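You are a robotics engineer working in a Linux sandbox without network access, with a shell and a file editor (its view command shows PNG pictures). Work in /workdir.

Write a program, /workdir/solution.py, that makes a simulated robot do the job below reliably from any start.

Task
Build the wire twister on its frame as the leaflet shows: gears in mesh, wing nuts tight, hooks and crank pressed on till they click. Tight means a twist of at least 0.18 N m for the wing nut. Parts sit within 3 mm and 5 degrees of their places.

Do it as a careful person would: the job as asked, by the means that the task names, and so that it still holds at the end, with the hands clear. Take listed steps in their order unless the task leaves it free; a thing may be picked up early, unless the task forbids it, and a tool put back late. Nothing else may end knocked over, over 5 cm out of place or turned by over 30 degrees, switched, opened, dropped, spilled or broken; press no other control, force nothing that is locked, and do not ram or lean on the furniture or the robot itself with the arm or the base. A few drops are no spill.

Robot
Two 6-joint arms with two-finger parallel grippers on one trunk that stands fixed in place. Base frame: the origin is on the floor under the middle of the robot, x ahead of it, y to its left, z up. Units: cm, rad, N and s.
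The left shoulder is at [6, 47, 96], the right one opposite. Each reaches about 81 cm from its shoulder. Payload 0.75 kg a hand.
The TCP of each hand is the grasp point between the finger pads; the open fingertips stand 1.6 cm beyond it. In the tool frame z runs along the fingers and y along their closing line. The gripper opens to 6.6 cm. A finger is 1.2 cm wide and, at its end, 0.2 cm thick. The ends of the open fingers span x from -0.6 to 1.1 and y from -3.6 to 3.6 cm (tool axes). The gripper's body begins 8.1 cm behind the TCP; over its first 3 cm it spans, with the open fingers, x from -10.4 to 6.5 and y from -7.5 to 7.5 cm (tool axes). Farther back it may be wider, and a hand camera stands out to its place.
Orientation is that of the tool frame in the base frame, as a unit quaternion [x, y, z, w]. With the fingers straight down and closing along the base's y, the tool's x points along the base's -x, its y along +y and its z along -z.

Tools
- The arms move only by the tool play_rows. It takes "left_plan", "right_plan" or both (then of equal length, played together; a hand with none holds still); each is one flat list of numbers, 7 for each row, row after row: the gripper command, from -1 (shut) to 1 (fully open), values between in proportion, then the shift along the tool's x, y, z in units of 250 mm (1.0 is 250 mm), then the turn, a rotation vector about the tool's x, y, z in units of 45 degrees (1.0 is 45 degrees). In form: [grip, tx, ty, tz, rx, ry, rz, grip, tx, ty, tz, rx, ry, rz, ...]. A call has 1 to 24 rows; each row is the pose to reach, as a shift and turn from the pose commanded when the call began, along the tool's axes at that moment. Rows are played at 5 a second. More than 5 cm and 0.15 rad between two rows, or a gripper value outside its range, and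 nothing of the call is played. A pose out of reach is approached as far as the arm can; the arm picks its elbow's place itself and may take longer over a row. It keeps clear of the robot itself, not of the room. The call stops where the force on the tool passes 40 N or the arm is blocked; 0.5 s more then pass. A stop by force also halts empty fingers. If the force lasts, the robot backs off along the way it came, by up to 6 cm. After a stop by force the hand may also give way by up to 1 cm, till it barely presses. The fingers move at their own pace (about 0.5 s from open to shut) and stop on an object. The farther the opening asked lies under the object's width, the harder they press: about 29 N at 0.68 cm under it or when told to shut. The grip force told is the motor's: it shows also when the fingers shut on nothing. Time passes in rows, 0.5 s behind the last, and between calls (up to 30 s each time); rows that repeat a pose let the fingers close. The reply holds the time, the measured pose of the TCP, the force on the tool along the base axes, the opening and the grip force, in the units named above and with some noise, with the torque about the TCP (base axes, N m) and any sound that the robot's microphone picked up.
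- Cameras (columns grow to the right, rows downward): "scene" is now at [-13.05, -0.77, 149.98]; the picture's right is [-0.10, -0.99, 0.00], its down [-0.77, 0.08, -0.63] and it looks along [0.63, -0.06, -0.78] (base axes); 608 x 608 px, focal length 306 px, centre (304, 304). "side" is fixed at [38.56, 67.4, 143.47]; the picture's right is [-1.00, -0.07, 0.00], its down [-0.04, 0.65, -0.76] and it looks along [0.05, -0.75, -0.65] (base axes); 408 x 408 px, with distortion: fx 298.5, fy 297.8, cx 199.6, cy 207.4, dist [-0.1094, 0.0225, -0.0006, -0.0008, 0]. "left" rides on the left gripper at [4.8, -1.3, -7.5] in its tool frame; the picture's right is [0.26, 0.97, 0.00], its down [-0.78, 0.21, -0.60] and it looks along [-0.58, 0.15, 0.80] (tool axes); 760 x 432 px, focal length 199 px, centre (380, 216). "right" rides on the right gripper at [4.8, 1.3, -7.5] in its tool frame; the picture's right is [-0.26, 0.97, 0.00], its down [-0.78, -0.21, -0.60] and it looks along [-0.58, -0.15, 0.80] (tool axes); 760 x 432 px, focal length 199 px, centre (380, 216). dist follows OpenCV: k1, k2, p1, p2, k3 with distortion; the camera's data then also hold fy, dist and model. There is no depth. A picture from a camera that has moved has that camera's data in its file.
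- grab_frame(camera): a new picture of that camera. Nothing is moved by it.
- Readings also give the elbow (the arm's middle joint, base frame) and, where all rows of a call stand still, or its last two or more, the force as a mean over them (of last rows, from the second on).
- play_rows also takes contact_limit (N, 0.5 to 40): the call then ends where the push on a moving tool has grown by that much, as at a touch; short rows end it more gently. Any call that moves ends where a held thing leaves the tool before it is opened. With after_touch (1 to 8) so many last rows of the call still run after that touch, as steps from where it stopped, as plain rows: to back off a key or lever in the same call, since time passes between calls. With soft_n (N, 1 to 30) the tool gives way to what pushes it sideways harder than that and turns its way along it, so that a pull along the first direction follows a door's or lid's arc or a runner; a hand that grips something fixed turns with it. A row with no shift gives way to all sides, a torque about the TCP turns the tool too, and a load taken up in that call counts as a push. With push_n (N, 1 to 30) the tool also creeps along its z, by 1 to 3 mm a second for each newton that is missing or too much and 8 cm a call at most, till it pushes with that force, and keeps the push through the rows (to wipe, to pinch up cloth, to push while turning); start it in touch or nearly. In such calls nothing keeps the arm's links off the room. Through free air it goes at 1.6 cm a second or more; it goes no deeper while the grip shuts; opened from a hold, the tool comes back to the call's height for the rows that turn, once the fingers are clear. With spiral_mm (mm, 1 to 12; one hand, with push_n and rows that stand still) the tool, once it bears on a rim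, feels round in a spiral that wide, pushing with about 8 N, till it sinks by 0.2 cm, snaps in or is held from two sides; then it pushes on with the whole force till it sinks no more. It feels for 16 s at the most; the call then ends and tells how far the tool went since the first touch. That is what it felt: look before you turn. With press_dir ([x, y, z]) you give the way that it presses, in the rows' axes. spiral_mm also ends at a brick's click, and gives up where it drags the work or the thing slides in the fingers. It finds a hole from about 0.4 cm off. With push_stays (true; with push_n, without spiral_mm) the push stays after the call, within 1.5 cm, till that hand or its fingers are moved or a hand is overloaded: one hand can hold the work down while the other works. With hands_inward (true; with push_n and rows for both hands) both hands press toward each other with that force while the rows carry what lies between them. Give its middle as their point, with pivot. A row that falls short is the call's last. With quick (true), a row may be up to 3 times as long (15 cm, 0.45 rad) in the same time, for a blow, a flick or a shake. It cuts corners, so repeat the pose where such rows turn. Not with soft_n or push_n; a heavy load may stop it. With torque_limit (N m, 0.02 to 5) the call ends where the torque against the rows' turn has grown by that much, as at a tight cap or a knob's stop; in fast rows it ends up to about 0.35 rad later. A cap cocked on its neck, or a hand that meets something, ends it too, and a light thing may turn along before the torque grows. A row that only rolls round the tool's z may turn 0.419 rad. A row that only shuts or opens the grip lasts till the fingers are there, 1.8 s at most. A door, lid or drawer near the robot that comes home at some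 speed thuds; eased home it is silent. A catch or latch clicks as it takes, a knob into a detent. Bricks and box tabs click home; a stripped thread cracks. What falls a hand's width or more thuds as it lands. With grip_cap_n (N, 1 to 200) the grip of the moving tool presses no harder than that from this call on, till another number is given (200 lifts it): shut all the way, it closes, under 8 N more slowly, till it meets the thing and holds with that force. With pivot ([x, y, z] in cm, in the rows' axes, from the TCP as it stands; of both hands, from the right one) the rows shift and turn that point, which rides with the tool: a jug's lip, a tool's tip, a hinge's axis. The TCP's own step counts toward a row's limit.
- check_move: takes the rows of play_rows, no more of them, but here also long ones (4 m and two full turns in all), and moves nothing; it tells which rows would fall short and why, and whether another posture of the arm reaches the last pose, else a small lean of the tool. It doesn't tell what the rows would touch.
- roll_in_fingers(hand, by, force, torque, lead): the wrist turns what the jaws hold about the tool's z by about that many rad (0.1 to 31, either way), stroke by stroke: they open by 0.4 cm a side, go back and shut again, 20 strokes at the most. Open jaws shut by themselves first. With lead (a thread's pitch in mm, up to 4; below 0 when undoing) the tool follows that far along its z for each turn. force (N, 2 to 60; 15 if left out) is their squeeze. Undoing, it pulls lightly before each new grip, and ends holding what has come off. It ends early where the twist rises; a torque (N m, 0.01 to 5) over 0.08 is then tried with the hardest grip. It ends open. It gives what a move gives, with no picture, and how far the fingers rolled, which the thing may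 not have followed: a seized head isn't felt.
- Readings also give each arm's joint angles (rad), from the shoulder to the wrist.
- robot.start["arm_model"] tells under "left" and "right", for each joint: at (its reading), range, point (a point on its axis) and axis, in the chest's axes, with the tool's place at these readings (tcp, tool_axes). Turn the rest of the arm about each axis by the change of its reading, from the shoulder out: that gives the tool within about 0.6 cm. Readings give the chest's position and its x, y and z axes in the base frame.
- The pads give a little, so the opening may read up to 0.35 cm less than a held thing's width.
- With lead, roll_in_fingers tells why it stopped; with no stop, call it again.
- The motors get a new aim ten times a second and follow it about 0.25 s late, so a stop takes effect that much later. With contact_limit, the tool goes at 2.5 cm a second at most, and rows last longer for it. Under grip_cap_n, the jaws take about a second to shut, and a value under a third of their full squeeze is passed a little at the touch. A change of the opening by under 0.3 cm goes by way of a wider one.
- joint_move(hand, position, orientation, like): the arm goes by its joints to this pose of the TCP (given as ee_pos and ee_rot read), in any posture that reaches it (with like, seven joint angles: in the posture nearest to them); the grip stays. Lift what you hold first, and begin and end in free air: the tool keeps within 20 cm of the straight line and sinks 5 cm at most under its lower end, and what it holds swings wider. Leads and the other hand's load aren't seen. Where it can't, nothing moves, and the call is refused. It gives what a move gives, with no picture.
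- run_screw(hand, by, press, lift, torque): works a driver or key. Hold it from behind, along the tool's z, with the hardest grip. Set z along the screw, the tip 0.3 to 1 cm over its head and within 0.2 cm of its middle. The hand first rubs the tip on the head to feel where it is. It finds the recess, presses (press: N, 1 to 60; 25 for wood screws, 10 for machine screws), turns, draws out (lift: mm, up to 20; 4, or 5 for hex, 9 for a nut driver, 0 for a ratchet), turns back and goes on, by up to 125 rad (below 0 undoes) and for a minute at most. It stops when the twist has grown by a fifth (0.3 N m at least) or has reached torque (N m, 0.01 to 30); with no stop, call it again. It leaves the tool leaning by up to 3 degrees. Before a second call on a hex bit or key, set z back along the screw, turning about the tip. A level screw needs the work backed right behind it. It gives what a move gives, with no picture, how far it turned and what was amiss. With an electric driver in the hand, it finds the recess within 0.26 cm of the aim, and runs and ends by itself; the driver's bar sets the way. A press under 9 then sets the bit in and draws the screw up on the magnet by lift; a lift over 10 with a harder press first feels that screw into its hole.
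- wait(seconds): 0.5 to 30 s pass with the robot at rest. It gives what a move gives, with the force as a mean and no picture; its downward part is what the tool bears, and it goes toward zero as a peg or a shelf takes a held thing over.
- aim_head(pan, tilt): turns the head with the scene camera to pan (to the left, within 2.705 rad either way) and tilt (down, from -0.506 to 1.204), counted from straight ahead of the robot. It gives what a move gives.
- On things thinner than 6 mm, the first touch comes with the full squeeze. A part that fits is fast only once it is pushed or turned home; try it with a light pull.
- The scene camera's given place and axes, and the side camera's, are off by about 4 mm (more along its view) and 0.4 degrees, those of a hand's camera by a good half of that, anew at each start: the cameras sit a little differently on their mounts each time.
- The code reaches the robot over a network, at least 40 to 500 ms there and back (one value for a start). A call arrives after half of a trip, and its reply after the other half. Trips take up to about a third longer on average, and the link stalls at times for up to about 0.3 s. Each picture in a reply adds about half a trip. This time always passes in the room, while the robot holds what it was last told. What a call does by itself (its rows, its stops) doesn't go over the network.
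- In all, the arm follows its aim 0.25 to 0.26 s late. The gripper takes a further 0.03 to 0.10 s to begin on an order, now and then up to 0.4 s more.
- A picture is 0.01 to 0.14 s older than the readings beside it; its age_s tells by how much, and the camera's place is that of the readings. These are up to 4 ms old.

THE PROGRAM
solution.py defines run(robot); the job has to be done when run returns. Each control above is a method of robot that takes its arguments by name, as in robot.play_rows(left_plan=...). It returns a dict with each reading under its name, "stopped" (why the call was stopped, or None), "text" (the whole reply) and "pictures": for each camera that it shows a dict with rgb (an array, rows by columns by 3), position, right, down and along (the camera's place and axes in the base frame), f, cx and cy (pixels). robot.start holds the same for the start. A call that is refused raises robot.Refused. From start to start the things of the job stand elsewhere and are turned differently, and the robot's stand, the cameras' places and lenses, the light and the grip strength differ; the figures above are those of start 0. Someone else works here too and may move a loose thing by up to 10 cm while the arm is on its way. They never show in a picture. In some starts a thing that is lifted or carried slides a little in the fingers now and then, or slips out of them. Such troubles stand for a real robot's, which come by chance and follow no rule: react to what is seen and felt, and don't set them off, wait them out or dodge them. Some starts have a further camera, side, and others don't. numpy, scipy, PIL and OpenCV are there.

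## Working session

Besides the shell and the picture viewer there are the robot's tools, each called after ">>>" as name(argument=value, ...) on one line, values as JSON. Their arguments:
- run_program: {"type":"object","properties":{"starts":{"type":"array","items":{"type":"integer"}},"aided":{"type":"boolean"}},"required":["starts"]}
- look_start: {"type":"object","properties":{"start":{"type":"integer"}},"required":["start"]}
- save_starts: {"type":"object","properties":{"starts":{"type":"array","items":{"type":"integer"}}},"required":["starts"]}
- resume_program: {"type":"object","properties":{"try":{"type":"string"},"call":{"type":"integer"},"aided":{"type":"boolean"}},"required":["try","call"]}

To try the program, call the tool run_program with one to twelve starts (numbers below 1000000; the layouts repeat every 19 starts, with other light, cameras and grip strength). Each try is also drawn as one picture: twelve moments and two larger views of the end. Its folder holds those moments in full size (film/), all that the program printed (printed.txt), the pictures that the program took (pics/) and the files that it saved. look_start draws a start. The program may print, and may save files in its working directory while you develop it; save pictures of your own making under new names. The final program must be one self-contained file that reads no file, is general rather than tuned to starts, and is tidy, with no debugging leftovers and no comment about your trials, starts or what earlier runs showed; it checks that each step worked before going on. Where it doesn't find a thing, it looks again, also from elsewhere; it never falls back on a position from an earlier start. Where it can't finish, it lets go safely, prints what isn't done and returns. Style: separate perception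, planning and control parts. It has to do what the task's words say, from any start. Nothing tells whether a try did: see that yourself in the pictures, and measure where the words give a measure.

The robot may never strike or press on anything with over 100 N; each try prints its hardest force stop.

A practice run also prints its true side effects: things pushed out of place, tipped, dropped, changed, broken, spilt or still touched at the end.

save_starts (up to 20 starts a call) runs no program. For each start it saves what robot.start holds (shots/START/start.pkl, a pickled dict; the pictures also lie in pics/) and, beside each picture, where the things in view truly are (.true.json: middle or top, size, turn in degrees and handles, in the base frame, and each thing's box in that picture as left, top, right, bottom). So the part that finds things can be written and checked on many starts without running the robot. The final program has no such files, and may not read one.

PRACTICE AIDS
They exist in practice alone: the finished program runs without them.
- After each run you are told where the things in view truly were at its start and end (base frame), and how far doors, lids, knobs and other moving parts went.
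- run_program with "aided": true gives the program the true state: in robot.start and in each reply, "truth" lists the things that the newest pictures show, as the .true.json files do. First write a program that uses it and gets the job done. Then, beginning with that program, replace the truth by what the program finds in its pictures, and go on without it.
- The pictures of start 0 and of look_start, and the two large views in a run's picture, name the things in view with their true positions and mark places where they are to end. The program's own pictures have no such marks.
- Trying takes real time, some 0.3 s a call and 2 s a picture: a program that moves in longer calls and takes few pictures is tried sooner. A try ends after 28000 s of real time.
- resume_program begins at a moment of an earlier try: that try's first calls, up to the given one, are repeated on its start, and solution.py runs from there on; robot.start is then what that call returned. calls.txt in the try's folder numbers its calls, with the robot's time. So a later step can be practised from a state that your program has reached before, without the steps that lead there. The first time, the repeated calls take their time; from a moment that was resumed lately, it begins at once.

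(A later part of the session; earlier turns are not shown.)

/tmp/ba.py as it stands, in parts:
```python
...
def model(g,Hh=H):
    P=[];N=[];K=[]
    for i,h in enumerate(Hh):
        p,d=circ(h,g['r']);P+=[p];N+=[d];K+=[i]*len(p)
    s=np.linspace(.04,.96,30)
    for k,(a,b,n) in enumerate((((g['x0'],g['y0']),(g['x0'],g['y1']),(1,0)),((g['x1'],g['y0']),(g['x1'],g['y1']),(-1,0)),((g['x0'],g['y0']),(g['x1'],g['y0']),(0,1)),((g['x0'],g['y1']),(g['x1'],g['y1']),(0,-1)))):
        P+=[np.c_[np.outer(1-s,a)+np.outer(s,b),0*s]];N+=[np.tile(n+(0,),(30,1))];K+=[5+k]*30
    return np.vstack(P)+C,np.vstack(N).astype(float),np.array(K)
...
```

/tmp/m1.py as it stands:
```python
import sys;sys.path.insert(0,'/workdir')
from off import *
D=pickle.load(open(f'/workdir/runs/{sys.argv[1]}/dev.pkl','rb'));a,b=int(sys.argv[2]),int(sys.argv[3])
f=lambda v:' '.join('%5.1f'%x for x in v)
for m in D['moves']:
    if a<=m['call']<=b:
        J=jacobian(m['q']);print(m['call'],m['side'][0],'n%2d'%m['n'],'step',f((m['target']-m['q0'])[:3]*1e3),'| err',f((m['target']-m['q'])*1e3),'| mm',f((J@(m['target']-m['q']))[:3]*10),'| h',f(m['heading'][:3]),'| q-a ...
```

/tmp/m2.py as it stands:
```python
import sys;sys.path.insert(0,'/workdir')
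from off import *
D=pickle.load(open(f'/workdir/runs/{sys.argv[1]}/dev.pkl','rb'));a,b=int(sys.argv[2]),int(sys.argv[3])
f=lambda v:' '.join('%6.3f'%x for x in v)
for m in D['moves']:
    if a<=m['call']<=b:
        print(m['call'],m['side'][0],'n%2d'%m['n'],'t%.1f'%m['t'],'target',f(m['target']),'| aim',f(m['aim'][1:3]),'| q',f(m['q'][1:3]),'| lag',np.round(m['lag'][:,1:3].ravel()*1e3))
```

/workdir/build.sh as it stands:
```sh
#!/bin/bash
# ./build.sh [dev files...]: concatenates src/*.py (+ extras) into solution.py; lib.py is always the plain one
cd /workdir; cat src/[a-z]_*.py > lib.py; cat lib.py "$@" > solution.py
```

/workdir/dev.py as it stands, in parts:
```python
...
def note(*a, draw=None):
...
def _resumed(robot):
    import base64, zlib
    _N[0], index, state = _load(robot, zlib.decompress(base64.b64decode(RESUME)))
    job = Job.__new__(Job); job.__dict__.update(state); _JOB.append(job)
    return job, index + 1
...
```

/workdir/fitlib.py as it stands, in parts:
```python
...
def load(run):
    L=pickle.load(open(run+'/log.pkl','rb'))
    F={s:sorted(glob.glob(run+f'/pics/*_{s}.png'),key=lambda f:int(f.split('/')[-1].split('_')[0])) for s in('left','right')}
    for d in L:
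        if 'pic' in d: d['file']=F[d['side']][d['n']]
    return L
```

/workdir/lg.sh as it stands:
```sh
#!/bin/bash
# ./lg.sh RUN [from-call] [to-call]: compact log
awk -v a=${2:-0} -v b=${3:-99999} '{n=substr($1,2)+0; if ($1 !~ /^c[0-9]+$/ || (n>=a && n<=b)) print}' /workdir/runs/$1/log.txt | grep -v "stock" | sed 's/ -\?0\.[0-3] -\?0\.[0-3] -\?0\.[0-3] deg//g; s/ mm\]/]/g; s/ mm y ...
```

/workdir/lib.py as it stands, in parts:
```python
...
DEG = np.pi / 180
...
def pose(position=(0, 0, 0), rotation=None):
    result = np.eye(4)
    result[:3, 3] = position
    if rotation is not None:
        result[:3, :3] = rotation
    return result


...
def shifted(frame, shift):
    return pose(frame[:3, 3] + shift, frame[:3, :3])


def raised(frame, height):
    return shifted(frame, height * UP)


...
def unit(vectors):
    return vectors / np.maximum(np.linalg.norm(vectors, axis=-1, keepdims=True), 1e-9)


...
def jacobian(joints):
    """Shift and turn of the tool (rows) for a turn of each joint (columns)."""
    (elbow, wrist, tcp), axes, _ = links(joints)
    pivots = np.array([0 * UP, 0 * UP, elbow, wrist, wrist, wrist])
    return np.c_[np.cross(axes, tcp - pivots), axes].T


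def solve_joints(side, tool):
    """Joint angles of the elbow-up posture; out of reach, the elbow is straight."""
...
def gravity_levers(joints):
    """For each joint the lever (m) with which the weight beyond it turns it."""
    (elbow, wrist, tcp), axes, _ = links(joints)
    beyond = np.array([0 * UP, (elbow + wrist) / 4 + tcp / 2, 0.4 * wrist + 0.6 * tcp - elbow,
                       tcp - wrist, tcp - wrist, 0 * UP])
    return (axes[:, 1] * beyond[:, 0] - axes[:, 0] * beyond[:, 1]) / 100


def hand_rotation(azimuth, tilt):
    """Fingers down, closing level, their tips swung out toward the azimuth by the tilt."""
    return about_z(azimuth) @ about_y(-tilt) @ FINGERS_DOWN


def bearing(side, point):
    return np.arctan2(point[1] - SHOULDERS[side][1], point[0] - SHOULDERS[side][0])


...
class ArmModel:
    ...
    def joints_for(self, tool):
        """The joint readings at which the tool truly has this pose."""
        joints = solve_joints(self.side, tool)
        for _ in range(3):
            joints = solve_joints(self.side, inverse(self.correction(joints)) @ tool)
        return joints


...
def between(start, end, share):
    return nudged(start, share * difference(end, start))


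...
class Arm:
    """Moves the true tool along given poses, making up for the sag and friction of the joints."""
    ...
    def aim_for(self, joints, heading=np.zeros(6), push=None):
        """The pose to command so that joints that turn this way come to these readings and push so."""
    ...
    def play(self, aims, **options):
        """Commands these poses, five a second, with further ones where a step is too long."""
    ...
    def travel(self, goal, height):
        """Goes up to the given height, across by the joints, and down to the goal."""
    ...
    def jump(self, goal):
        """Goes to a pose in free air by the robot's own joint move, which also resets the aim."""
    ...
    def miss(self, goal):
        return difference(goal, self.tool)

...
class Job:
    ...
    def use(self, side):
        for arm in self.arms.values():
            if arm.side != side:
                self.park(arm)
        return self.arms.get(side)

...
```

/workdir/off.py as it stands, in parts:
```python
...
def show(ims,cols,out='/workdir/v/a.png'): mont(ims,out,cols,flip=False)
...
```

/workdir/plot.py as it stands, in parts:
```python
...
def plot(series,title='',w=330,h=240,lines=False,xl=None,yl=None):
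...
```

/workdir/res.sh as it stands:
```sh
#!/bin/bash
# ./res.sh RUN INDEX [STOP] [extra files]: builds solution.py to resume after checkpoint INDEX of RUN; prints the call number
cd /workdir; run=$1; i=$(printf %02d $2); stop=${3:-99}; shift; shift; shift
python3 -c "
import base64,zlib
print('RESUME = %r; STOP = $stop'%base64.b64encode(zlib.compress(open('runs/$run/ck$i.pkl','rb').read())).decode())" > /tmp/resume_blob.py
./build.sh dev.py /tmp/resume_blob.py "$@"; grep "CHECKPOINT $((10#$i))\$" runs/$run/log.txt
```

>>> run_program(starts=[0,4], aided=true)

```text
start 0: the program ran to its end; ended at 828 s after 384 calls; force stops 0; side effects: none; picture: runs/017_start0/film.png
truly, at the start (base frame, cm): flanged bush middle [35.6, 25.4, 75.5], turned -86.0 degrees; flanged bush middle [36.0, 20.4, 75.5], turned -86.0 degrees; flanged bush middle [36.4, 15.5, 75.5], turned -86.0 degrees; flanged bush middle [36.7, 10.5, 75.5], turned -86.0 degrees; flanged bush middle [37.1, 5.5, 75.5], turned -86.0 degrees; large gear middle [67.1, -22.8, 76.6], turned -85.0 degrees; small gear middle [57.2, -22.3, 77.0], turned -85.0 degrees; small gear middle [61.1, -27.8, 77.0], turned -85.0 degrees; small gear middle [58.2, -33.8, 77.0], turned -85.0 degrees; crank gear middle [67.8, -31.6, 77.0], turned -85.0 degrees; spacer sleeve middle [46.9, 29.6, 75.1], turned -109.0 degrees; spacer sleeve middle [51.8, 22.5, 75.1], turned -58.0 degrees; gear cover middle [62.8, 15.4, 75.2], turned -93.0 degrees; wing nut middle [42.2, -22.3, 75.0], turned -79.0 degrees; wing nut middle [46.2, -18.9, 75.0], turned -93.0 degrees; wire hook middle [47.6, -40.6, 76.1], turned -94.0 degrees
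truly, at the end (base frame, cm): flanged bush middle [52.8, -5.6, 76.3], turned -149.0 degrees; flanged bush middle [56.5, 0.7, 76.3], turned -44.0 degrees; flanged bush middle [36.1, 15.1, 75.7], turned -129.0 degrees; flanged bush middle [60.2, -5.6, 76.3], turned -122.0 degrees; flanged bush middle [56.5, -8.4, 76.3], turned -103.0 degrees; large gear middle [56.5, -3.5, 77.2], turned -60.0 degrees; small gear middle [60.2, -5.7, 78.2], turned -35.0 degrees; small gear middle [56.5, 0.7, 78.2], turned -85.0 degrees; small gear middle [52.8, -5.7, 78.2], turned -78.0 degrees; crank gear middle [56.5, -8.4, 78.2], turned -38.0 degrees; spacer sleeve middle [51.8, -11.8, 77.7], turned -173.0 degrees; spacer sleeve middle [61.3, 1.6, 77.7], turned -35.0 degrees; gear cover middle [56.5, -5.1, 80.0], turned -90.0 degrees; wing nut middle [42.2, -22.3, 75.0], turned -79.0 degrees; wing nut middle [46.2, -18.9, 75.0], turned -93.0 degrees; wire hook middle [47.6, -40.6, 76.1], turned -94.0 degrees

start 4: the program ran to its end; ended at 778 s after 316 calls; force stops 0; side effects: none; picture: runs/017_start4/film.png
truly, at the start (base frame, cm): flanged bush middle [43.6, 22.9, 75.5], turned -107.0 degrees; flanged bush middle [42.1, 18.1, 75.5], turned -107.0 degrees; flanged bush middle [40.7, 13.3, 75.5], turned -107.0 degrees; flanged bush middle [39.2, 8.5, 75.5], turned -107.0 degrees; flanged bush middle [37.7, 3.7, 75.5], turned -107.0 degrees; large gear middle [64.7, -23.9, 76.6], turned -99.0 degrees; small gear middle [55.2, -21.0, 77.0], turned -99.0 degrees; small gear middle [57.7, -27.3, 77.0], turned -99.0 degrees; small gear middle [53.5, -32.5, 77.0], turned -99.0 degrees; crank gear middle [63.4, -32.6, 77.0], turned -99.0 degrees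; spacer sleeve middle [49.8, 28.5, 75.1], turned -106.0 degrees; spacer sleeve middle [67.3, 29.2, 75.1], turned -74.0 degrees; gear cover middle [59.3, 16.5, 75.2], turned -99.0 degrees; wing nut middle [43.1, -17.9, 75.0], turned -63.0 degrees; wing nut middle [47.8, -21.7, 75.0], turned -99.0 degrees; wire hook middle [42.2, -34.2, 76.1], turned -85.0 degrees
truly, at the end (base frame, cm): flanged bush middle [52.8, -5.5, 76.3], turned -70.0 degrees; flanged bush middle [56.5, 0.8, 76.3], turned -64.0 degrees; flanged bush middle [56.5, -3.5, 76.3], turned -144.0 degrees; flanged bush middle [60.2, -5.6, 76.3], turned -134.0 degrees; flanged bush middle [56.4, -8.3, 76.3], turned -127.0 degrees; large gear middle [56.5, -3.5, 77.8], turned -82.0 degrees; small gear middle [60.2, -5.6, 78.2], turned -101.0 degrees; small gear middle [56.5, 0.8, 78.2], turned -89.0 degrees; small gear middle [52.8, -5.5, 78.2], turned -75.0 degrees; crank gear middle [56.4, -8.3, 78.2], turned -62.0 degrees; spacer sleeve middle [61.2, 1.5, 77.7], turned -89.0 degrees; spacer sleeve middle [67.3, 29.2, 75.1], turned -74.0 degrees; gear cover middle [59.3, 16.5, 75.2], turned -99.0 degrees; wing nut middle [43.1, -17.9, 75.0], turned -63.0 degrees; wing nut middle [47.8, -21.7, 75.0], turned -99.0 degrees; wire hook middle [42.2, -34.2, 76.1], turned -85.0 degrees
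 "solution.py", line 1364, in fetch
    self.hand_over(kind, side)
    ~~~~~~~~~~~~~~^^^^^^^^^^^^
  File "solution.py", line 1351, in hand_over
    raise Setback(f"there is no way to pass a {kind.shape.name} to the {side} hand")
<run_path>.Setback: there is no way to pass a sleeve to the right hand
```

```bash
cd /workdir && ./lg.sh 017_start0 115 | grep -v "look\|CHECK"
```

```text
c116 closed [-1.9 -2.9 -4.8 mm -.5 .3 -.1 deg] 1.83 [-1.8 -2.9 -4.8 mm -.5 .3 0 deg] [1.78 .04 3.06]
c117 TEXT play_rows stopped in row 3 (right hand): the held thing left the tool; the commanded pose is now the measured one
c121 held .01 (-.06 -.06 .06) [ . . -.] [ .51 .05 -.01] [0 0 0] #11
c122 mouth miss [.2 -.2 .6]
c123 lowered [1.2 1.1 4.1] [1.58 1.42 2.72]
c124 pressed [.5 .7 2.2] [-12.07 -10.8 2.55]
c128 placed .13 [-1.7 2.5 .0] #12
c130 PLAN bush left [ 33. 8.46 -48.56] 1.01
c135 hover (.84 .92) [-1.2 .1 .6] [35.26 25.01 74.6 ] #14 T(2.4 .9 .0)
c142 closed [1.4 -1.8 1.3] 1.84 [1.2 -1.6 .6 mm -.4 .1 -.2 deg] [ 1.18 -.2 2.8 ]
c146 held 1.84 (.21 .78 .78) [-.11 .01 .05] [-.08 -. -.01] [.4 -.4 .1] #15 T(3.1 -1.2 2.2)
c151 mouth miss [.4 -.6 3.4]
c152 lowered [-2.0 1.5 1.1 mm .2 .5 .0 deg] [-10.25 11.28 3.64]
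c153 rubbed [.2 -.8 7.7] [ 11.42 -12.37 -5.17]
c154 pressed [-1.0 .5 -.3] [ 4.12 -4.07 6.36]
c158 placed 1.08 [-.3 0 0] #16 T(3.8 -.9 .6)
c158 PLAN bush left [ 30. -86.97 -42.67] .75
c163 hover (.95 .95) [.1 .5 .5] [35.61 20.05 74.59] #18 T(2.9 1.5 .1)
c167 closed [-.5 -.8 .6] 1.87 [-.6 -.7 .5] [ 1.12 -.07 2.83]
c171 held 1.87 (.68 .71 .71) [-. .02 . ] [-. .02 . ] [.1 .1 .0] #19 T(3.2 -.9 .4 mm yaw 0 tilt 3)
c172 mouth miss [-.3 -.5 1.3]
c173 lowered [-.2 -.7 6.1] [ 5.18 -5.1 2.26]
c174 pressed [-.2 -.5 -1.1] [-10.45 9.04 2.56]
c178 placed 1.10 [.3 .4 0] #20 T(3.5 -.3 .6)
c180 PLAN large gear right [24. 21.77 40.97] .44
c184 hover (1.18 1.29) [-.1 -.1 -.1] [ 66.8 -22.72 74.53] #22 T(3.0 -.8 .7)
c190 closed [-.9 -.3 .8] 1.08 [-.6 -.2 .5] [1.57 . 3.91]
c193 held 1.08 (.36 .58 .58) [ .03 -.01 -.02] [ .02 -.01 -. ] [-.1 -.1 .0 mm 0 0 .7 deg] #23 T(1.9 -1.0 -.2 mm yaw 1 tilt 1)
c195 mouth miss [.5 .2 1.3]
c196 lowered [.9 .5 6.6] [-4.07 -3.7 1.88]
c197 pressed [-.3 .2 3.2] [-10.87 -9.54 1.81]
c201 placed .58 [-2.7 -2.9 0 mm 0 .0 .6 deg] #24 T(6.3 1.6 -5.4)
c201 PLAN small gear right [33. 49.41 53.64] 1.09
c205 hover (1.13 1.15) [-.1 -.1 0] [ 60.72 -27.69 74.54] #26 T(2.8 -1.1 .6 mm yaw -1 tilt 0)
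c210 closed [.6 -.1 .7] 1.08 [.1 -.5 0] [ 2.21 -.03 4.12]
c213 held 1.08 (.40 .48 .46) [-.09 -.02 .04] [-.1 -.01 .02] [.4 .3 .1] #27 T(2.4 -1.1 .1)
c216 mouth miss [.5 .5 -.1]
c217 lowered [.1 -.3 7.1] [-13.26 -11.61 2.18]
c218 pressed [.1 -.7 -.4] [-2.26 -1.81 4.99]
c222 placed .81 [.5 1.0 .0] #28 T(2.3 -2.0 .6)
c222 large .33 [1.5 -.8 0 mm 0 0 -9.9 deg] #29 T(2.2 -.5 -5.4 mm yaw 10 tilt 0)
c222 PLAN small gear right [30. 1.39 47.58] .92
c226 hover (1.07 1.08) [-.5 0 .3] [ 56.81 -22.33 74.57] #31 T(1.9 -.7 .3 mm yaw -1 tilt 0)
c229 closed [.4 -.6 .3] 1.04 [.4 -.2 .2] [ 1.95 -.02 4.23]
c232 held 1.04 (.53 .50 .49) [-.04 -.01 .02] [-.04 -.01 .02] [.2 .1 .0] #32 T(2.5 -.7 .1)
c235 mouth miss [.5 .4 .1]
c236 lowered [-.3 -.1 4.0 mm .0 .4 .1 deg] [-11.06 -7.25 2.19]
c237 pressed [-2.4 -1.5 -4.1 mm -.3 .4 .3 deg] [-14.52 -9.75 6.42]
c239 wiggled [-.1 -.7 -.8] [14.91 10.6 -4.47]
c243 placed .93 [1.6 1.0 .0 mm .0 0 2.6 deg] #33 T(2.1 -1.2 .6)
c243 large .51 [.1 -1.3 0 mm 0 .0 -4.5 deg] #34 T(4.6 1.9 -5.4 mm yaw -1 tilt 0)
c243 PLAN small gear right [15. 25.56 31.71] .19
c247 hover (1.23 1.25) [.3 .1 -.5] [ 57.9 -33.86 74.49] #36 T(2.0 -.4 1.1)
c255 closed [-.2 -.5 .1] 1.09 [-.3 -.8 0] [ 1.25 -.06 4.45]
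c258 held 1.08 (.54 .55 .56) [ . -.02 -. ] [-. -.02 .01] [.0 -.1 .0] #37 T(2.2 -.3 .1)
c261 mouth miss [.1 .7 .2]
c262 lowered [.2 .6 4.8] [-8.27 -7.43 2.69]
c263 pressed [-.9 -.7 0] [-4.93 -4.71 6.48]
c267 placed 1.14 [1.5 .9 .0 mm .0 0 .7 deg] #38 T(2.0 -.8 .6)
c267 large .53 [-1.7 .1 0 mm .0 .0 -.4 deg] #39 T(6.4 .6 -5.4)
c267 PLAN crank gear right [18. 1.79 47.64] .27
c271 hover (.96 1.00) [.4 -.2 -.8] [ 67.41 -31.56 74.46] #41 T(2.9 -.4 1.4)
c276 closed [.5 1.1 -.8] 1.29 [.4 1.0 -.9] [1.33 .12 4.54]
c279 held 1.29 (.55 .55 .55) [-.03 -.01 . ] [-.03 -. . ] [.1 .1 .0] #42 T(2.7 -.4 .8 mm yaw 1 tilt 0)
c284 mouth miss [-.8 -.5 .2]
c285 lowered [-.3 .4 4.2] [9.58 7.06 .5 ]
c286 pressed [-.4 -.4 .3] [7.48 4.94 8.01]
c290 placed .86 [.7 .2 0 mm .0 .0 .4 deg] #43 T(2.8 -.9 .6)
c290 large .53 [-.5 -1.8 0] #44 T(5.1 2.4 -5.4)
c292 PLAN sleeve left [ 39. -73.28 -49.59] 1.95
c297 hover (.90 .85) [-.4 .9 .2] [51.51 22.49 73.96] #46 T(2.9 .1 .4)
c303 closed [.1 .5 -.4] 1.64 [-.5 .9 -.8] [ 1.33 -.02 2.4 ]
c306 held 1.64 (.56 .79 .80) [-.06 .01 .01] [-.05 .01 -.02] [.2 -.1 .1] #47 T(2.7 -.9 1.1 mm yaw -0 tilt 1)
c311 mouth miss [.6 .4 1.5]
c312 lowered [.3 0 5.2] [ 1.87 -1.44 3.09]
c313 pressed [-.1 .4 .7] [-5.18 4.08 3.89]
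c317 placed .57 [.4 -.4 0] #48 T(4.4 -.3 .6)
c321 relay at [30. -4. 73.94]
c321 PLAN sleeve left [ . -23.35 -64.8 ] .00
c325 hover (.95 .93) [.0 .2 .4] [46.54 29.57 73.98] #50 T(3.6 .3 .2)
c331 closed [.8 -.3 .1] 1.68 [.3 -.1 .0] [ .29 -.01 2.47]
c335 held 1.68 (.74 .74 .74) [-.02 . . ] [-.02 . . ] [.0 -.1 0] #51 T(2.8 .0 .1 mm yaw 0 tilt 1)
c341 PLAN sleeve right [ . 60.83 37.86] .00
c345 hover (1.00 .98) [-.3 0 .5] [30.14 -3.97 73.99] #53 T(3.6 -.3 .1)
c349 closed [0 -.2 .1] 1.69 [.2 .2 .1] [ .29 -. 2.46]
c352 held 1.69 (.62 .72 .72) [.07 .01 .01] [.07 .01 . ] [-.3 -.2 0] #54 T(2.8 -.5 .1)
c354 mouth miss [-.5 .3 .2]
c355 lowered [.4 .5 6.0] [3.38 2.37 3.11]
c356 pressed [.3 .5 .4] [8.38 6.26 7.8 ]
c360 placed .61 [-.2 -.7 0] #55 T(3.6 -.7 .6)
c362 PLAN cover left [ 39. -58.11 -55.19] 1.23
c366 hover (.97 .87) [-.2 .1 .1] [62.52 16.96 73.96] #57 T(2.8 -15.6 .4 mm yaw -90 tilt 0)
c373 closed [.3 .1 .7] 2.42 [.9 -1.0 2.2] [1.11 .03 2.52]
c376 held 2.42 (.43 .56 .55) [ .02 -.02 -.04] [ .03 -.02 -.04] [-.2 .1 .1] #58 T(3.9 -16.1 -.1 mm yaw -90 tilt 0)
c378 mouth miss [.3 .6 .0]
c379 lowered [1.1 -.5 8.0] [-2.09 1.69 2.3 ]
c380 pressed [-.7 1.0 -1.5 mm .4 .2 0 deg] [-.1 1.91 8.46]
c384 placed 1.05 [-.2 -.4 0] #59 T(3.9 -16.0 .6 mm yaw -90 tilt 0)
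```

```bash
cd /workdir && ./lg.sh 017_start0 100 117; python3 /tmp/m1.py 017_start0 104 116; ./lg.sh 017_start4 | grep "PLAN\|TEXT\|rubbed\|wiggled\|large\|placed" | head -60; grep stock runs/017_start4/log.txt | tail -1
```

```text
c103 placed 1.01 [0 -.6 0] #8 T(3.7 -.6 .6)
c103 CHECKPOINT 3
c103 PLAN bush right [30. 64.21 40.97] .76
c105 look .75 [-1.2 2.7 .0] #9 T(3.3 -1.4 .6)
c107 hover (.75 .80) [-.3 -.4 .5] [35.94 15.5 74.59] #10 T(3.6 -1.0 .1)
c116 closed [-1.9 -2.9 -4.8 mm -.5 .3 -.1 deg] 1.83 [-1.8 -2.9 -4.8 mm -.5 .3 0 deg] [1.78 .04 3.06]
c117 TEXT play_rows stopped in row 3 (right hand): the held thing left the tool; the commanded pose is now the measured one
104 r n17 step 468.3 -205.3 352.6 | err  -1.5  -1.7   1.9   3.5   3.3  -4.2 | mm   0.1  -1.0   0.1 | h   1.0   1.0   1.0 | q-aim   1.5  25.6   5.7 F   3.2   5.2  -0.7
106 r n 5 step   1.0 258.3 -380.4 | err   1.3  11.9 -16.4   2.0   6.3   1.0 | mm  -0.7   1.4  -2.4 | h   1.0   1.0   0.8 | q-aim  -1.3  13.6  24.2 F  -3.3  -8.5   0.2
108 r n 3 step   1.6  16.4  -9.9 | err   1.9   3.1  10.1  -2.0 -12.1   3.4 | mm  -1.3  -0.4  -4.9 | h   1.0   1.0  -1.0 | q-aim  -1.9  22.4  -2.3 F  -6.8 -15.4   1.4
109 r n 2 step   1.9   3.1  10.1 | err   1.2   2.8  -6.8   0.8  -0.3  -1.2 | mm  -0.3   1.5   0.8 | h   1.0   1.0   1.0 | q-aim  -1.2  22.7  14.6 F   1.8   2.2   0.0
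110 r n 2 step   1.2  13.3  -7.5 | err   0.7  -1.5   1.1   0.7  -2.3   3.2 | mm  -0.3   0.6   0.9 | h   1.0   1.0  -1.0 | q-aim  -0.7  27.0   6.7 F   3.3   7.4  -2.1
111 r n 2 step   0.7   3.9   0.4 | err   0.6  -4.8   2.5   0.6  -0.5   3.4 | mm  -0.3   0.5   2.4 | h   0.7   1.0   0.4 | q-aim  -0.6  30.3   5.2 F   4.1  10.0  -2.3
112 r n 2 step   0.6  -4.8   2.5 | err   1.0  -1.6  -5.7  -1.3   2.9   4.9 | mm   0.1   1.3   3.1 | h   0.6  -1.0   1.0 | q-aim  -1.0  27.2  13.5 F   2.3   3.6  -1.0
113 r n 2 step   1.0  -1.6  -5.7 | err   1.0   2.5  -1.3   0.5   0.7   4.9 | mm  -0.8   0.1  -1.3 | h   1.0  -1.0  -1.0 | q-aim  -1.0  23.0   9.0 F  -6.0 -13.5   0.4
114 r n 2 step   1.0   2.5  -1.3 | err   1.0  -4.7  17.3  -3.3 -13.1   3.7 | mm  -0.7  -1.0  -2.2 | h   1.0   1.0  -1.0 | q-aim  -1.0  30.2  -9.5 F  -6.3 -13.7  -0.3
115 r n 2 step   1.0  -4.7  17.3 | err   0.9  -5.0  23.1  -0.8  -7.9   3.3 | mm  -1.9  -2.8  -4.8 | h   1.0  -1.0   1.0 | q-aim  -0.9  30.6 -15.4 F   2.2   3.3  -1.1
c78 PLAN bush right [18. 58.03 37.72] .25
c101 placed 1.14 [.2 .2 0] #4 T(-3.2 -7.2 -.8)
c101 PLAN bush right [30. 59.19 37.69] .72
c120 placed .99 [.9 .3 0] #8 T(-3.5 -8.0 -.8)
c120 PLAN bush right [33. 60.28 41.03] .95
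c135 rubbed [.6 .6 3.9] [14.06 11.6 -5.65]
c140 placed 1.01 [.3 -.3 0] #12 T(-2.7 -6.3 -.8)
c142 PLAN bush left [ 33. -77.19 -47.85] 1.02
c158 rubbed [-1.3 -.1 1.1] [ 8.95 -10.04 -2.65]
c159 rubbed [.2 -1.3 7.3] [ 18. -19.77 -5.92]
c164 placed 1.01 [-.3 .8 0] #16 T(-2.5 -6.6 -.8)
c164 PLAN bush left [ 30. -83.19 -41.96] .75
c186 placed 1.02 [-.1 .6 0] #20 T(-1.9 -6.8 -.8)
c188 PLAN large gear right [27. 22. 41.03] .56
c202 rubbed [1.3 .5 6.4] [15.52 13.19 -5.26]
c207 placed .98 [1.0 1.7 .0 mm 0 0 -1.6 deg] #24 T(-3.5 -8.3 -.8 mm yaw -1 tilt 0)
c207 PLAN small gear right [36. 43.74 53.68] 1.40
c225 rubbed [.2 -.9 3.6] [-9.33 -6.91 1.64]
c230 placed .92 [.9 1.9 .0] #28 T(-3.9 -8.1 -.8 mm yaw -1 tilt 0)
c230 large 1.14 [.9 1.1 .0 mm .0 0 .5 deg] #29 T(-4.4 -7.7 -.8)
c230 PLAN small gear right [30. 40.46 37.69] 1.04
c250 placed .97 [1.5 1.4 .0] #33 T(-4.1 -8.1 -.8 mm yaw -1 tilt 0)
c250 large .99 [.7 2.2 .0 mm .0 0 -1.3 deg] #34 T(-4.1 -8.7 -.8 mm yaw -1 tilt 0)
c250 PLAN small gear right [15. 18.11 41.72] .23
c269 placed 1.24 [.5 1.6 .0] #38 T(-3.4 -6.4 -.8)
c269 large .66 [.8 1.3 .0] #39 T(-4.2 -7.9 -.8 mm yaw -1 tilt 0)
c269 PLAN crank gear right [18. 11.02 47.72] .34
c288 placed 1.03 [.2 1.2 .0 mm .0 .0 .4 deg] #43 T(-4.2 -7.2 -.8 mm yaw -1 tilt 0)
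c288 large .73 [.6 2.3 .0] #44 T(-4.0 -8.9 -.8 mm yaw -1 tilt 0)
c290 PLAN sleeve left [ 39. -67.31 -48.88] 1.98
c312 placed .45 [.3 -.6 .0] #48 T(-2.2 -7.7 -.8)
c77 stock ((bush 37.90 4.10 1.21) (bush 40.70 13.80 1.18) (bush 43.60 23.40 1.16) (bush 42.20 18.50 1.15) (bush 39.40 8.90 1.14) (large  65.40 -23.00 0.94) (crank  64.10 -31.70 0.79) (small  55.80 -20.20 1.23) (small  54.10 -31.90 1.06) (small  58.40 -26.50 1.02) (sleeve 49.70 29.10 1.06) (cover 59.50 18.70 1.04) (wing n 43.60 -17.40 1.10) (wing n 48.30 -21.10 1.00) (hook 42.80 -33.60 1.06) (hook 54.10 -42.90 1.04) (hook 70.80 -41.90 0.86) (crank 33.80 -31.60 1.21))
```

```bash
cd /workdir && cat > /tmp/p4.py <<'E'
import sys;sys.path.insert(0,'/workdir')
from off import *;from plot import plot
M=[]
for r in ('013_start0','013_start3','017_start0','017_start4'):
    M+=[m for m in pickle.load(open(f'/workdir/runs/{r}/dev.pkl','rb'))['moves'] if m['push'] is None and (r[:3]=='017' or m['call']<208)]
K=np.array([75,280,300]);rows=[]
for m in M:
    q=m['q'];T=jacobian(q)[:3,:3].T@m['F']/100
    e=(q-m['aim']-Arm.SAG*gravity_levers(q));e[:3]-=T/K   # actual aim - my aim
    rows.append(np.r_[q[2],e*1e3,m['n'],m['heading'],(q-m['aim']-Arm.SAG*gravity_levers(q))*1e3,T])
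R=np.array(rows);ok=np.abs(R[:,3])<45;R=R[ok]
ims=[plot([(R[:,0],R[:,1+j])],'aim error joint %d vs elbow angle'%j) for j in (0,1,2,4)]
far=R[:,0]<.9
ims+=[plot([(R[far,3],R[far,2])],'elbow vs shoulder'),plot([(R[far,3],R[far,5])],'elbow vs pitch'),plot([(R[far,10]+np.random.randn(far.sum())*.05,R[far,3])],'heading vs elbow'),plot([(R[far,7],R[far,3])],'n vs elbow')]
rad=-R[:,3]*15.6*np.sin(R[:,0]-.196)/100
ims+=[plot([(R[:,0],rad)],'radial mm vs elbow angle'),plot([(rad[:-1],rad[1:])],'lag1'),plot([(np.sort(rad),np.arange(len(rad)))],'cdf'),plot([(R[:,0],R[:,-1])],'elbow torque')]
show(ims,4);print(rad.std(),np.corrcoef(rad[:-1],rad[1:])[0,1])
E
python3 /tmp/p4.py; python3 /tmp/m2.py 017_start0 113 115
```

```text
0.8933285183170493 0.12587286184281626
113 r n 2 t294.9 target  1.114  1.148  0.683  0.030  0.766  0.020 | aim  1.123  0.675 | q  1.146  0.684 | lag [ 0. -0.  2. -1.]
114 r n 2 t296.5 target  1.114  1.148  0.683  0.030  0.766  0.020 | aim  1.123  0.675 | q  1.153  0.666 | lag [ 0. -0.  1. -1.]
115 r n 2 t298.2 target  1.114  1.148  0.683  0.030  0.766  0.020 | aim  1.123  0.675 | q  1.153  0.660 | lag [-1. -0.  1. -2.]
```

View /workdir/v/a.png

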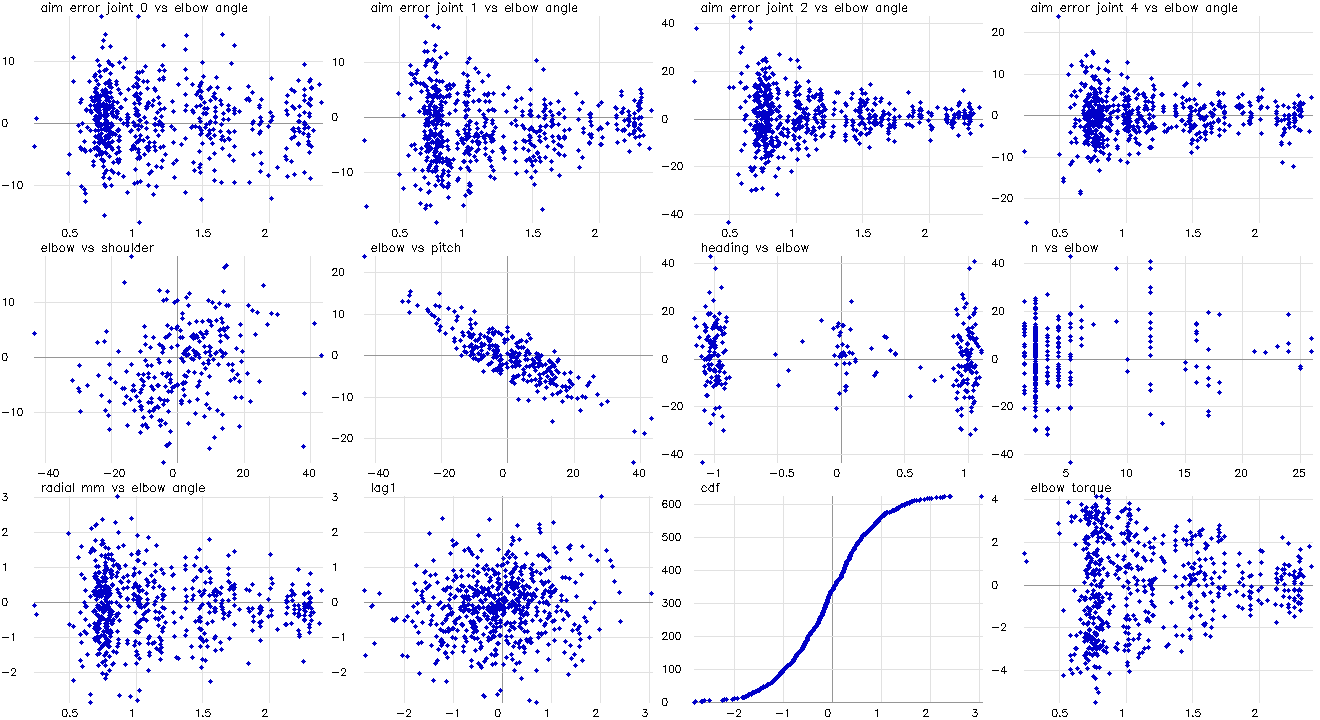

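```bash
cd /workdir && cat > /tmp/x1.py <<'E'
def experiment(robot):
    job,_=_resumed(robot); out=[]
    arm=job.use("right"); arm.grip=0
    spot=(57,-3,86); R=hand_rotation(bearing("right",spot),22*DEG)
    arm.travel(pose(spot,R),92); A=arm.aim
    def rec(tag):
        q=arm.joints; T=jacobian(q)[:3,:3].T@arm.force/100; e=q-solve_joints("right",arm.aim)-arm.SAG*gravity_levers(q)
        note(tag,"%.3f"%q[2],"e"," ".join("%5.0f"%v for v in e*1e3),"  aimerr"," ".join("%5.0f"%v for v in (e[:3]-T/arm.STIFFNESS[:3])*1e3))
    B=raised(A,1.5)
    for k in range(5):
        arm.play([B]*3); arm.play([A]*3); rec("AB")
    for k in range(3):
        arm.play([A]*3); rec("zero")
    for k in range(4):
        arm.play([raised(arm.aim,0.002)]*3); rec("tiny")
    for k in range(10):
        arm.play([raised(arm.aim,-0.03)]*3); rec("down .3mm")
    for k in range(14):
        arm.play([shifted(arm.aim,-0.02*unit(np.array([51.,44,0])))]*3); rec("in .2mm")
    A=arm.aim
    for k in range(5):
        arm.play([B]*3+[A]*12); rec("long")
    for k in range(5):
        arm.jump(pose(spot,R)); rec("jump")
        arm.play([B]*3)
E
./res.sh 013_start0 0 99 /tmp/x1.py
```

```text
c35 CHECKPOINT 0
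```

>>> resume_program(try="013_start0", call=35)

```text
start 0: the program ran to its end; ended at 90 s after 0 calls; force stops 0; side effects: none; picture: runs/018_start0/film.png
truly, at the start (base frame, cm): flanged bush middle [35.6, 25.4, 75.5], turned -86.0 degrees; flanged bush middle [36.0, 20.4, 75.5], turned -86.0 degrees; flanged bush middle [36.4, 15.5, 75.5], turned -86.0 degrees; flanged bush middle [36.7, 10.5, 75.5], turned -86.0 degrees; flanged bush middle [37.1, 5.5, 75.5], turned -86.0 degrees; large gear middle [67.1, -22.8, 76.6], turned -85.0 degrees; small gear middle [57.2, -22.3, 77.0], turned -85.0 degrees; small gear middle [61.1, -27.8, 77.0], turned -85.0 degrees; small gear middle [58.2, -33.8, 77.0], turned -85.0 degrees; crank gear middle [67.8, -31.6, 77.0], turned -85.0 degrees; spacer sleeve middle [46.9, 29.6, 75.1], turned -109.0 degrees; spacer sleeve middle [51.8, 22.5, 75.1], turned -58.0 degrees; gear cover middle [62.8, 15.4, 75.2], turned -93.0 degrees; wing nut middle [42.2, -22.3, 75.0], turned -79.0 degrees; wing nut middle [46.2, -18.9, 75.0], turned -93.0 degrees; wire hook middle [47.6, -40.6, 76.1], turned -94.0 degrees
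truly, at the end (base frame, cm): flanged bush middle [35.6, 25.4, 75.5], turned -86.0 degrees; flanged bush middle [36.0, 20.4, 75.5], turned -86.0 degrees; flanged bush middle [36.4, 15.5, 75.5], turned -86.0 degrees; flanged bush middle [36.7, 10.5, 75.5], turned -86.0 degrees; flanged bush middle [37.1, 5.5, 75.5], turned -86.0 degrees; large gear middle [67.1, -22.8, 76.6], turned -85.0 degrees; small gear middle [57.2, -22.3, 77.0], turned -85.0 degrees; small gear middle [61.1, -27.8, 77.0], turned -85.0 degrees; small gear middle [58.2, -33.8, 77.0], turned -85.0 degrees; crank gear middle [67.8, -31.6, 77.0], turned -85.0 degrees; spacer sleeve middle [46.9, 29.6, 75.1], turned -109.0 degrees; spacer sleeve middle [51.8, 22.5, 75.1], turned -58.0 degrees; gear cover middle [62.8, 15.4, 75.2], turned -93.0 degrees; wing nut middle [42.2, -22.3, 75.0], turned -79.0 degrees; wing nut middle [46.2, -18.9, 75.0], turned -93.0 degrees; wire hook middle [47.6, -40.6, 76.1], turned -94.0 degrees
^^^^^^^^^^^^^^
  File "solution.py", line 1510, in experiment
    arm.travel(pose(spot,R),92); A=arm.aim
    ~~~~~~~~~~^^^^^^^^^^^^^^^^^
  File "solution.py", line 1063, in travel
    if not self.aim_is_known:
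           ^^^^^^^^^^^^^^^^^
AttributeError: 'Arm' object has no attribute 'aim_is_known'
```

```bash
cd /workdir && cat runs/018_start0/log.txt
```

```text
c35 Traceback (most recent call last):
  File "solution.py", line 1499, in run
    (globals().get("experiment") or _run)(_Counted(robot))
    ~~~~~~~~~~~~~~~~~~~~~~~~~~~~~~~~~~~~~^^^^^^^^^^^^^^^^^
  File "solution.py", line 1510, in experiment
    arm.travel(pose(spot,R),92); A=arm.aim
    ~~~~~~~~~~^^^^^^^^^^^^^^^^^
  File "solution.py", line 1063, in travel
    if not self.aim_is_known:
           ^^^^^^^^^^^^^^^^^
AttributeError: 'Arm' object has no attribute 'aim_is_known'
```

```bash
cd /workdir && sed -i 's/    arm=job.use("right"); arm.grip=0/    arm=job.use("right"); arm.grip=0; arm.aim_is_known=True/' /tmp/x1.py && ./res.sh 013_start0 0 99 /tmp/x1.py
```

```text
c35 CHECKPOINT 0
```

>>> resume_program(try="013_start0", call=35)

```text
start 0: the program ran to its end; ended at 177 s after 57 calls; force stops 0; side effects: none; picture: runs/019_start0/film.png
truly, at the start (base frame, cm): flanged bush middle [35.6, 25.4, 75.5], turned -86.0 degrees; flanged bush middle [36.0, 20.4, 75.5], turned -86.0 degrees; flanged bush middle [36.4, 15.5, 75.5], turned -86.0 degrees; flanged bush middle [36.7, 10.5, 75.5], turned -86.0 degrees; flanged bush middle [37.1, 5.5, 75.5], turned -86.0 degrees; large gear middle [67.1, -22.8, 76.6], turned -85.0 degrees; small gear middle [57.2, -22.3, 77.0], turned -85.0 degrees; small gear middle [61.1, -27.8, 77.0], turned -85.0 degrees; small gear middle [58.2, -33.8, 77.0], turned -85.0 degrees; crank gear middle [67.8, -31.6, 77.0], turned -85.0 degrees; spacer sleeve middle [46.9, 29.6, 75.1], turned -109.0 degrees; spacer sleeve middle [51.8, 22.5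, 75.1], turned -58.0 degrees; gear cover middle [62.8, 15.4, 75.2], turned -93.0 degrees; wing nut middle [42.2, -22.3, 75.0], turned -79.0 degrees; wing nut middle [46.2, -18.9, 75.0], turned -93.0 degrees; wire hook middle [47.6, -40.6, 76.1], turned -94.0 degrees
truly, at the end (base frame, cm): flanged bush middle [35.6, 25.4, 75.5], turned -86.0 degrees; flanged bush middle [36.0, 20.4, 75.5], turned -86.0 degrees; flanged bush middle [36.4, 15.5, 75.5], turned -86.0 degrees; flanged bush middle [36.7, 10.5, 75.5], turned -86.0 degrees; flanged bush middle [37.1, 5.5, 75.5], turned -86.0 degrees; large gear middle [67.1, -22.8, 76.6], turned -85.0 degrees; small gear middle [57.2, -22.3, 77.0], turned -85.0 degrees; small gear middle [61.1, -27.8, 77.0], turned -85.0 degrees; small gear middle [58.2, -33.8, 77.0], turned -85.0 degrees; crank gear middle [67.8, -31.6, 77.0], turned -85.0 degrees; spacer sleeve middle [46.9, 29.6, 75.1], turned -109.0 degrees; spacer sleeve middle [51.8, 22.5, 75.1], turned -58.0 degrees; gear cover middle [62.8, 15.4, 75.2], turned -93.0 degrees; wing nut middle [42.2, -22.3, 75.0], turned -79.0 degrees; wing nut middle [46.2, -18.9, 75.0], turned -93.0 degrees; wire hook middle [47.6, -40.6, 76.1], turned -94.0 degrees
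```

```bash
cd /workdir && cat runs/019_start0/log.txt
```

```text
c38 AB 0.417 e     2   -15    56     0   -26    -2   aimerr    -2   -14    65
c40 AB 0.401 e    -0    -7    40     0   -17    -2   aimerr    -2    -5    50
c42 AB 0.422 e    -0   -17    61     0   -28    -2   aimerr     2   -15    71
c44 AB 0.401 e    -0   -21    40     0   -22    -2   aimerr    -2   -15    47
c46 AB 0.426 e    -0   -15    65     0   -33    -2   aimerr    -0   -13    75
c47 zero 0.426 e    -0   -15    65     0   -33    -2   aimerr     1   -11    77
c48 zero 0.428 e    -0   -17    67     0   -33    -2   aimerr    -1   -14    78
c49 zero 0.428 e    -0   -17    67     0   -33    -2   aimerr     0   -15    77
c50 tiny 0.428 e    -0   -19    67     0   -34    -2   aimerr    -0   -17    76
c51 tiny 0.428 e    -0   -19    67     0   -34    -2   aimerr     1   -18    76
c52 tiny 0.429 e    -0   -19    68     0   -34    -2   aimerr    -0   -18    76
c53 tiny 0.429 e    -0   -21    68     0   -34    -2   aimerr     0   -20    76
c54 down .3mm 0.429 e    -0   -21    66     0   -34    -2   aimerr    -3   -20    73
c55 down .3mm 0.410 e    -0   -26    45     0   -22    -2   aimerr    -6   -36    36
c56 down .3mm 0.407 e    -0   -25    40     0   -19    -2   aimerr    -0   -23    41
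c57 down .3mm 0.407 e    -0   -24    38     0   -19    -2   aimerr     2   -21    41
c58 down .3mm 0.408 e    -0   -25    37     0   -19    -2   aimerr    -5   -32    26
c59 down .3mm 0.407 e    -0   -24    34     0   -18    -2   aimerr    -3   -31    24
c60 down .3mm 0.403 e    -0   -23    28     0   -14    -2   aimerr     3   -22    27
c61 down .3mm 0.403 e    -0   -22    26     0   -13    -2   aimerr    -1   -20    27
c62 down .3mm 0.391 e    -0   -18    12     0    -6    -2   aimerr    -0   -24     2
c63 down .3mm 0.384 e    -0   -14     3     0    -2    -2   aimerr    -2   -20    -7
c64 in .2mm 0.382 e    -0    -9    -6     0     2    -2   aimerr    -4   -14   -15
c65 in .2mm 0.384 e    -0    -2   -11     0     4    -2   aimerr     2     4    -5
c66 in .2mm 0.403 e    -0     5     1     0    -4    -2   aimerr     1    11    11
c67 in .2mm 0.403 e    -0     8    -5     0    -0    -1   aimerr    -2    13     3
c68 in .2mm 0.412 e    -0    12    -2    -0     1    -1   aimerr     2    14     7
c69 in .2mm 0.414 e    -0    15    -7    -0     4    -1   aimerr     2    18     2
c70 in .2mm 0.431 e    -0    14     4    -0    -5    -1   aimerr     3    18    16
c71 in .2mm 0.433 e    -0    17     1    -0    -2    -1   aimerr     2    21    13
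c72 in .2mm 0.447 e    -0    11     9    -0    -5    -1   aimerr     1    16    22
c73 in .2mm 0.449 e    -0    12     6    -0    -2    -1   aimerr     4    17    19
c74 in .2mm 0.449 e    -0    15     0    -0     1    -1   aimerr    -3    19    12
c75 in .2mm 0.456 e    -0    16     2    -0    -2    -1   aimerr     1    20    15
c76 in .2mm 0.459 e    -0    17    -0    -0     1    -0   aimerr     0    10    -1
c77 in .2mm 0.469 e    -0    14     5    -0    -3    -0   aimerr     5    18    18
c78 long 0.449 e    -0    21   -15    -0     6    -0   aimerr    -0    25    -3
c79 long 0.447 e    -0    21   -17    -0     8    -0   aimerr     2    24    -6
c80 long 0.466 e    -0     7     2    -0    -3    -2   aimerr    -1    10    12
c81 long 0.513 e    -0   -12    49    -0   -24    -0   aimerr     2    -7    63
c82 long 0.499 e    -0    -5    35    -0   -17    -0   aimerr     3    -0    49
c83 jump 0.375 e    -0   -17    14     0    -5    -2   aimerr     2   -26     3
c85 jump 0.361 e    -0    14    -0     0    -2    -2   aimerr     3    12     6
c87 jump 0.363 e    -0    16     2     0    -2    -2   aimerr    -6    16    10
c89 jump 0.365 e    -0    11     4     0    -5    -2   aimerr    -6    13    13
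c91 jump 0.346 e    -0     6   -15     0     8    -2   aimerr     6    13    -7
```

```bash
cd /workdir && cat > /tmp/x1.py <<'E'
def experiment(robot):
    job,_=_resumed(robot); rng=np.random.default_rng(0); out=[]
    arm=job.use("right"); arm.grip=0; arm.aim_is_known=True
    spot=np.array((57,-3,82.)); R=hand_rotation(bearing("right",spot),27*DEG)
    arm.travel(pose(spot,R),92); note(arm.joints[2])
    def dith(a,n,amp): return [raised(a,amp*(-1)**k) for k in range(n)]+[a]
    for k in range(120):
        mode=k%6
        goal=pose(spot+rng.uniform(-.3,.3,3),R)
        start,target=solve_joints("right",arm.read),arm.model.joints_for(goal)
        heading=np.clip((target-start)/0.001,-1,1); drive,rest=arm.aim_for(target,heading),arm.aim_for(target)
        first=[arm.aim_for(start+.7*(target-start),heading)]
        if mode==0: aims=first+[drive]*3+[rest]
        if mode==1: aims=first+[drive]*3
        if mode==2: aims=first+dith(drive,6,.02)
        if mode==3: aims=first+dith(drive,6,.02)+dith(rest,4,.02)
        if mode==4: aims=[between(arm.aim,drive,s) for s in np.r_[np.linspace(.15,.9,6),.94,.97,.99,1]]
        if mode==5: aims=[between(arm.aim,drive,s) for s in np.r_[np.linspace(.15,.9,6),.94,.97,.99,1,1]]+[between(drive,rest,s) for s in (.15,.3,.45,.6,.75,.9,.95,1)]
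        arm.play(aims)
        q=arm.joints; T=jacobian(q)[:3,:3].T@arm.force/100; e=q-solve_joints("right",arm.aim)-arm.SAG*gravity_levers(q)
        out.append(dict(mode=mode,miss=arm.miss(goal),err=(target-solve_joints("right",arm.read)),heading=heading,aimerr=e[:3]-T/arm.STIFFNESS[:3],T=T))
    for mode in range(6):
        o=[d for d in out if d["mode"]==mode]; m=np.array([d["miss"] for d in o]); e=np.array([d["err"] for d in o])*1e3; h=np.array([d["heading"] for d in o])
        note(mode,"rms",np.sqrt((m**2).mean(0)),"jsd",list(e.std(0)),"short",list((e*h).mean(0)),"mean",list(e.mean(0)),"aimsd",list(np.std([d["aimerr"] for d in o],0)*1e3))
    _pk.dump(out,open("x.pkl","wb"))
E
./res.sh 013_start0 0 99 /tmp/x1.py
```

```text
c35 CHECKPOINT 0
```

>>> resume_program(try="013_start0", call=35)

```text
start 0: the program ran to its end; ended at 414 s after 122 calls; force stops 0; side effects: none; picture: runs/020_start0/film.png
truly, at the start (base frame, cm): flanged bush middle [35.6, 25.4, 75.5], turned -86.0 degrees; flanged bush middle [36.0, 20.4, 75.5], turned -86.0 degrees; flanged bush middle [36.4, 15.5, 75.5], turned -86.0 degrees; flanged bush middle [36.7, 10.5, 75.5], turned -86.0 degrees; flanged bush middle [37.1, 5.5, 75.5], turned -86.0 degrees; large gear middle [67.1, -22.8, 76.6], turned -85.0 degrees; small gear middle [57.2, -22.3, 77.0], turned -85.0 degrees; small gear middle [61.1, -27.8, 77.0], turned -85.0 degrees; small gear middle [58.2, -33.8, 77.0], turned -85.0 degrees; crank gear middle [67.8, -31.6, 77.0], turned -85.0 degrees; spacer sleeve middle [46.9, 29.6, 75.1], turned -109.0 degrees; spacer sleeve middle [51.8, 22.5, 75.1], turned -58.0 degrees; gear cover middle [62.8, 15.4, 75.2], turned -93.0 degrees; wing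 nut middle [42.2, -22.3, 75.0], turned -79.0 degrees; wing nut middle [46.2, -18.9, 75.0], turned -93.0 degrees; wire hook middle [47.6, -40.6, 76.1], turned -94.0 degrees
truly, at the end (base frame, cm): flanged bush middle [35.6, 25.4, 75.5], turned -86.0 degrees; flanged bush middle [36.0, 20.4, 75.5], turned -86.0 degrees; flanged bush middle [36.4, 15.5, 75.5], turned -86.0 degrees; flanged bush middle [36.7, 10.5, 75.5], turned -86.0 degrees; flanged bush middle [37.1, 5.5, 75.5], turned -86.0 degrees; large gear middle [67.1, -22.8, 76.6], turned -85.0 degrees; small gear middle [57.2, -22.3, 77.0], turned -85.0 degrees; small gear middle [61.1, -27.8, 77.0], turned -85.0 degrees; small gear middle [58.2, -33.8, 77.0], turned -85.0 degrees; crank gear middle [67.8, -31.6, 77.0], turned -85.0 degrees; spacer sleeve middle [46.9, 29.6, 75.1], turned -109.0 degrees; spacer sleeve middle [51.8, 22.5, 75.1], turned -58.0 degrees; gear cover middle [62.8, 15.4, 75.2], turned -93.0 degrees; wing nut middle [42.2, -22.3, 75.0], turned -79.0 degrees; wing nut middle [46.2, -18.9, 75.0], turned -93.0 degrees; wire hook middle [47.6, -40.6, 76.1], turned -94.0 degrees
```

```bash
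cd /workdir && cat runs/020_start0/log.txt | sed 's/\(\.[0-9]\)[0-9]/\1/g'
```

```text
c37 0.7
c157 0 rms [1.0 1.2 3.6 mm 0.2 0.2 0.1 deg] jsd (1.7 4.6 7.7 1.7 5.7 2.7) short (1.1 3.1 -1.0 0.1 -1.6 0.5) mean (0.1 0.7 -2.0 1.2 0.9 -1.1) aimsd (4.8 7.4 15.8)
c157 1 rms [1.1 1.1 1.9 mm 0.2 0.2 0.1 deg] jsd (1.7 4.6 8.6 2.5 6.1 3.4) short (1.0 1.2 -0.4 -0.7 -2.5 0.8) mean (0.3 -1.0 -2.4 0.5 2.2 -0.6) aimsd (3.1 17.5 11.4)
c157 2 rms [0.7 1.0 2.4 mm 0.1 0.2 0.1 deg] jsd (1.1 2.6 7.8 2.5 5.2 2.9) short (0.6 0.0 -3.8 -0.0 -1.8 -0.1) mean (0.0 -1.8 3.3 -0.0 -1.9 -0.4) aimsd (4.5 17.6 8.4)
c157 3 rms [0.7 0.9 3.1 mm 0.2 0.2 0.1 deg] jsd (1.1 4.5 7.0 2.3 5.7 3.3) short (0.3 -0.9 -1.0 -1.0 -1.1 -0.4) mean (-0.2 -0.7 -3.6 1.0 2.8 -1.2) aimsd (5.6 7.3 8.4)
c157 4 rms [1.1 1.0 2.5 mm 0.2 0.2 0.1 deg] jsd (1.6 4.1 6.9 2.2 4.6 3.2) short (1.4 2.2 -0.7 -0.2 0.1 1.4) mean (-0.5 -1.8 1.0 0.1 -0.1 -1.5) aimsd (3.7 18.7 7.8)
c157 5 rms [0.8 1.1 3.1 mm 0.2 0.2 0.1 deg] jsd (1.2 3.1 5.9 2.1 6.1 2.2) short (0.8 -0.1 -3.2 -0.5 -1.0 -0.4) mean (-0.2 0.8 -6.8 0.7 5.6 -0.8) aimsd (5.3 6.7 13.0)
```

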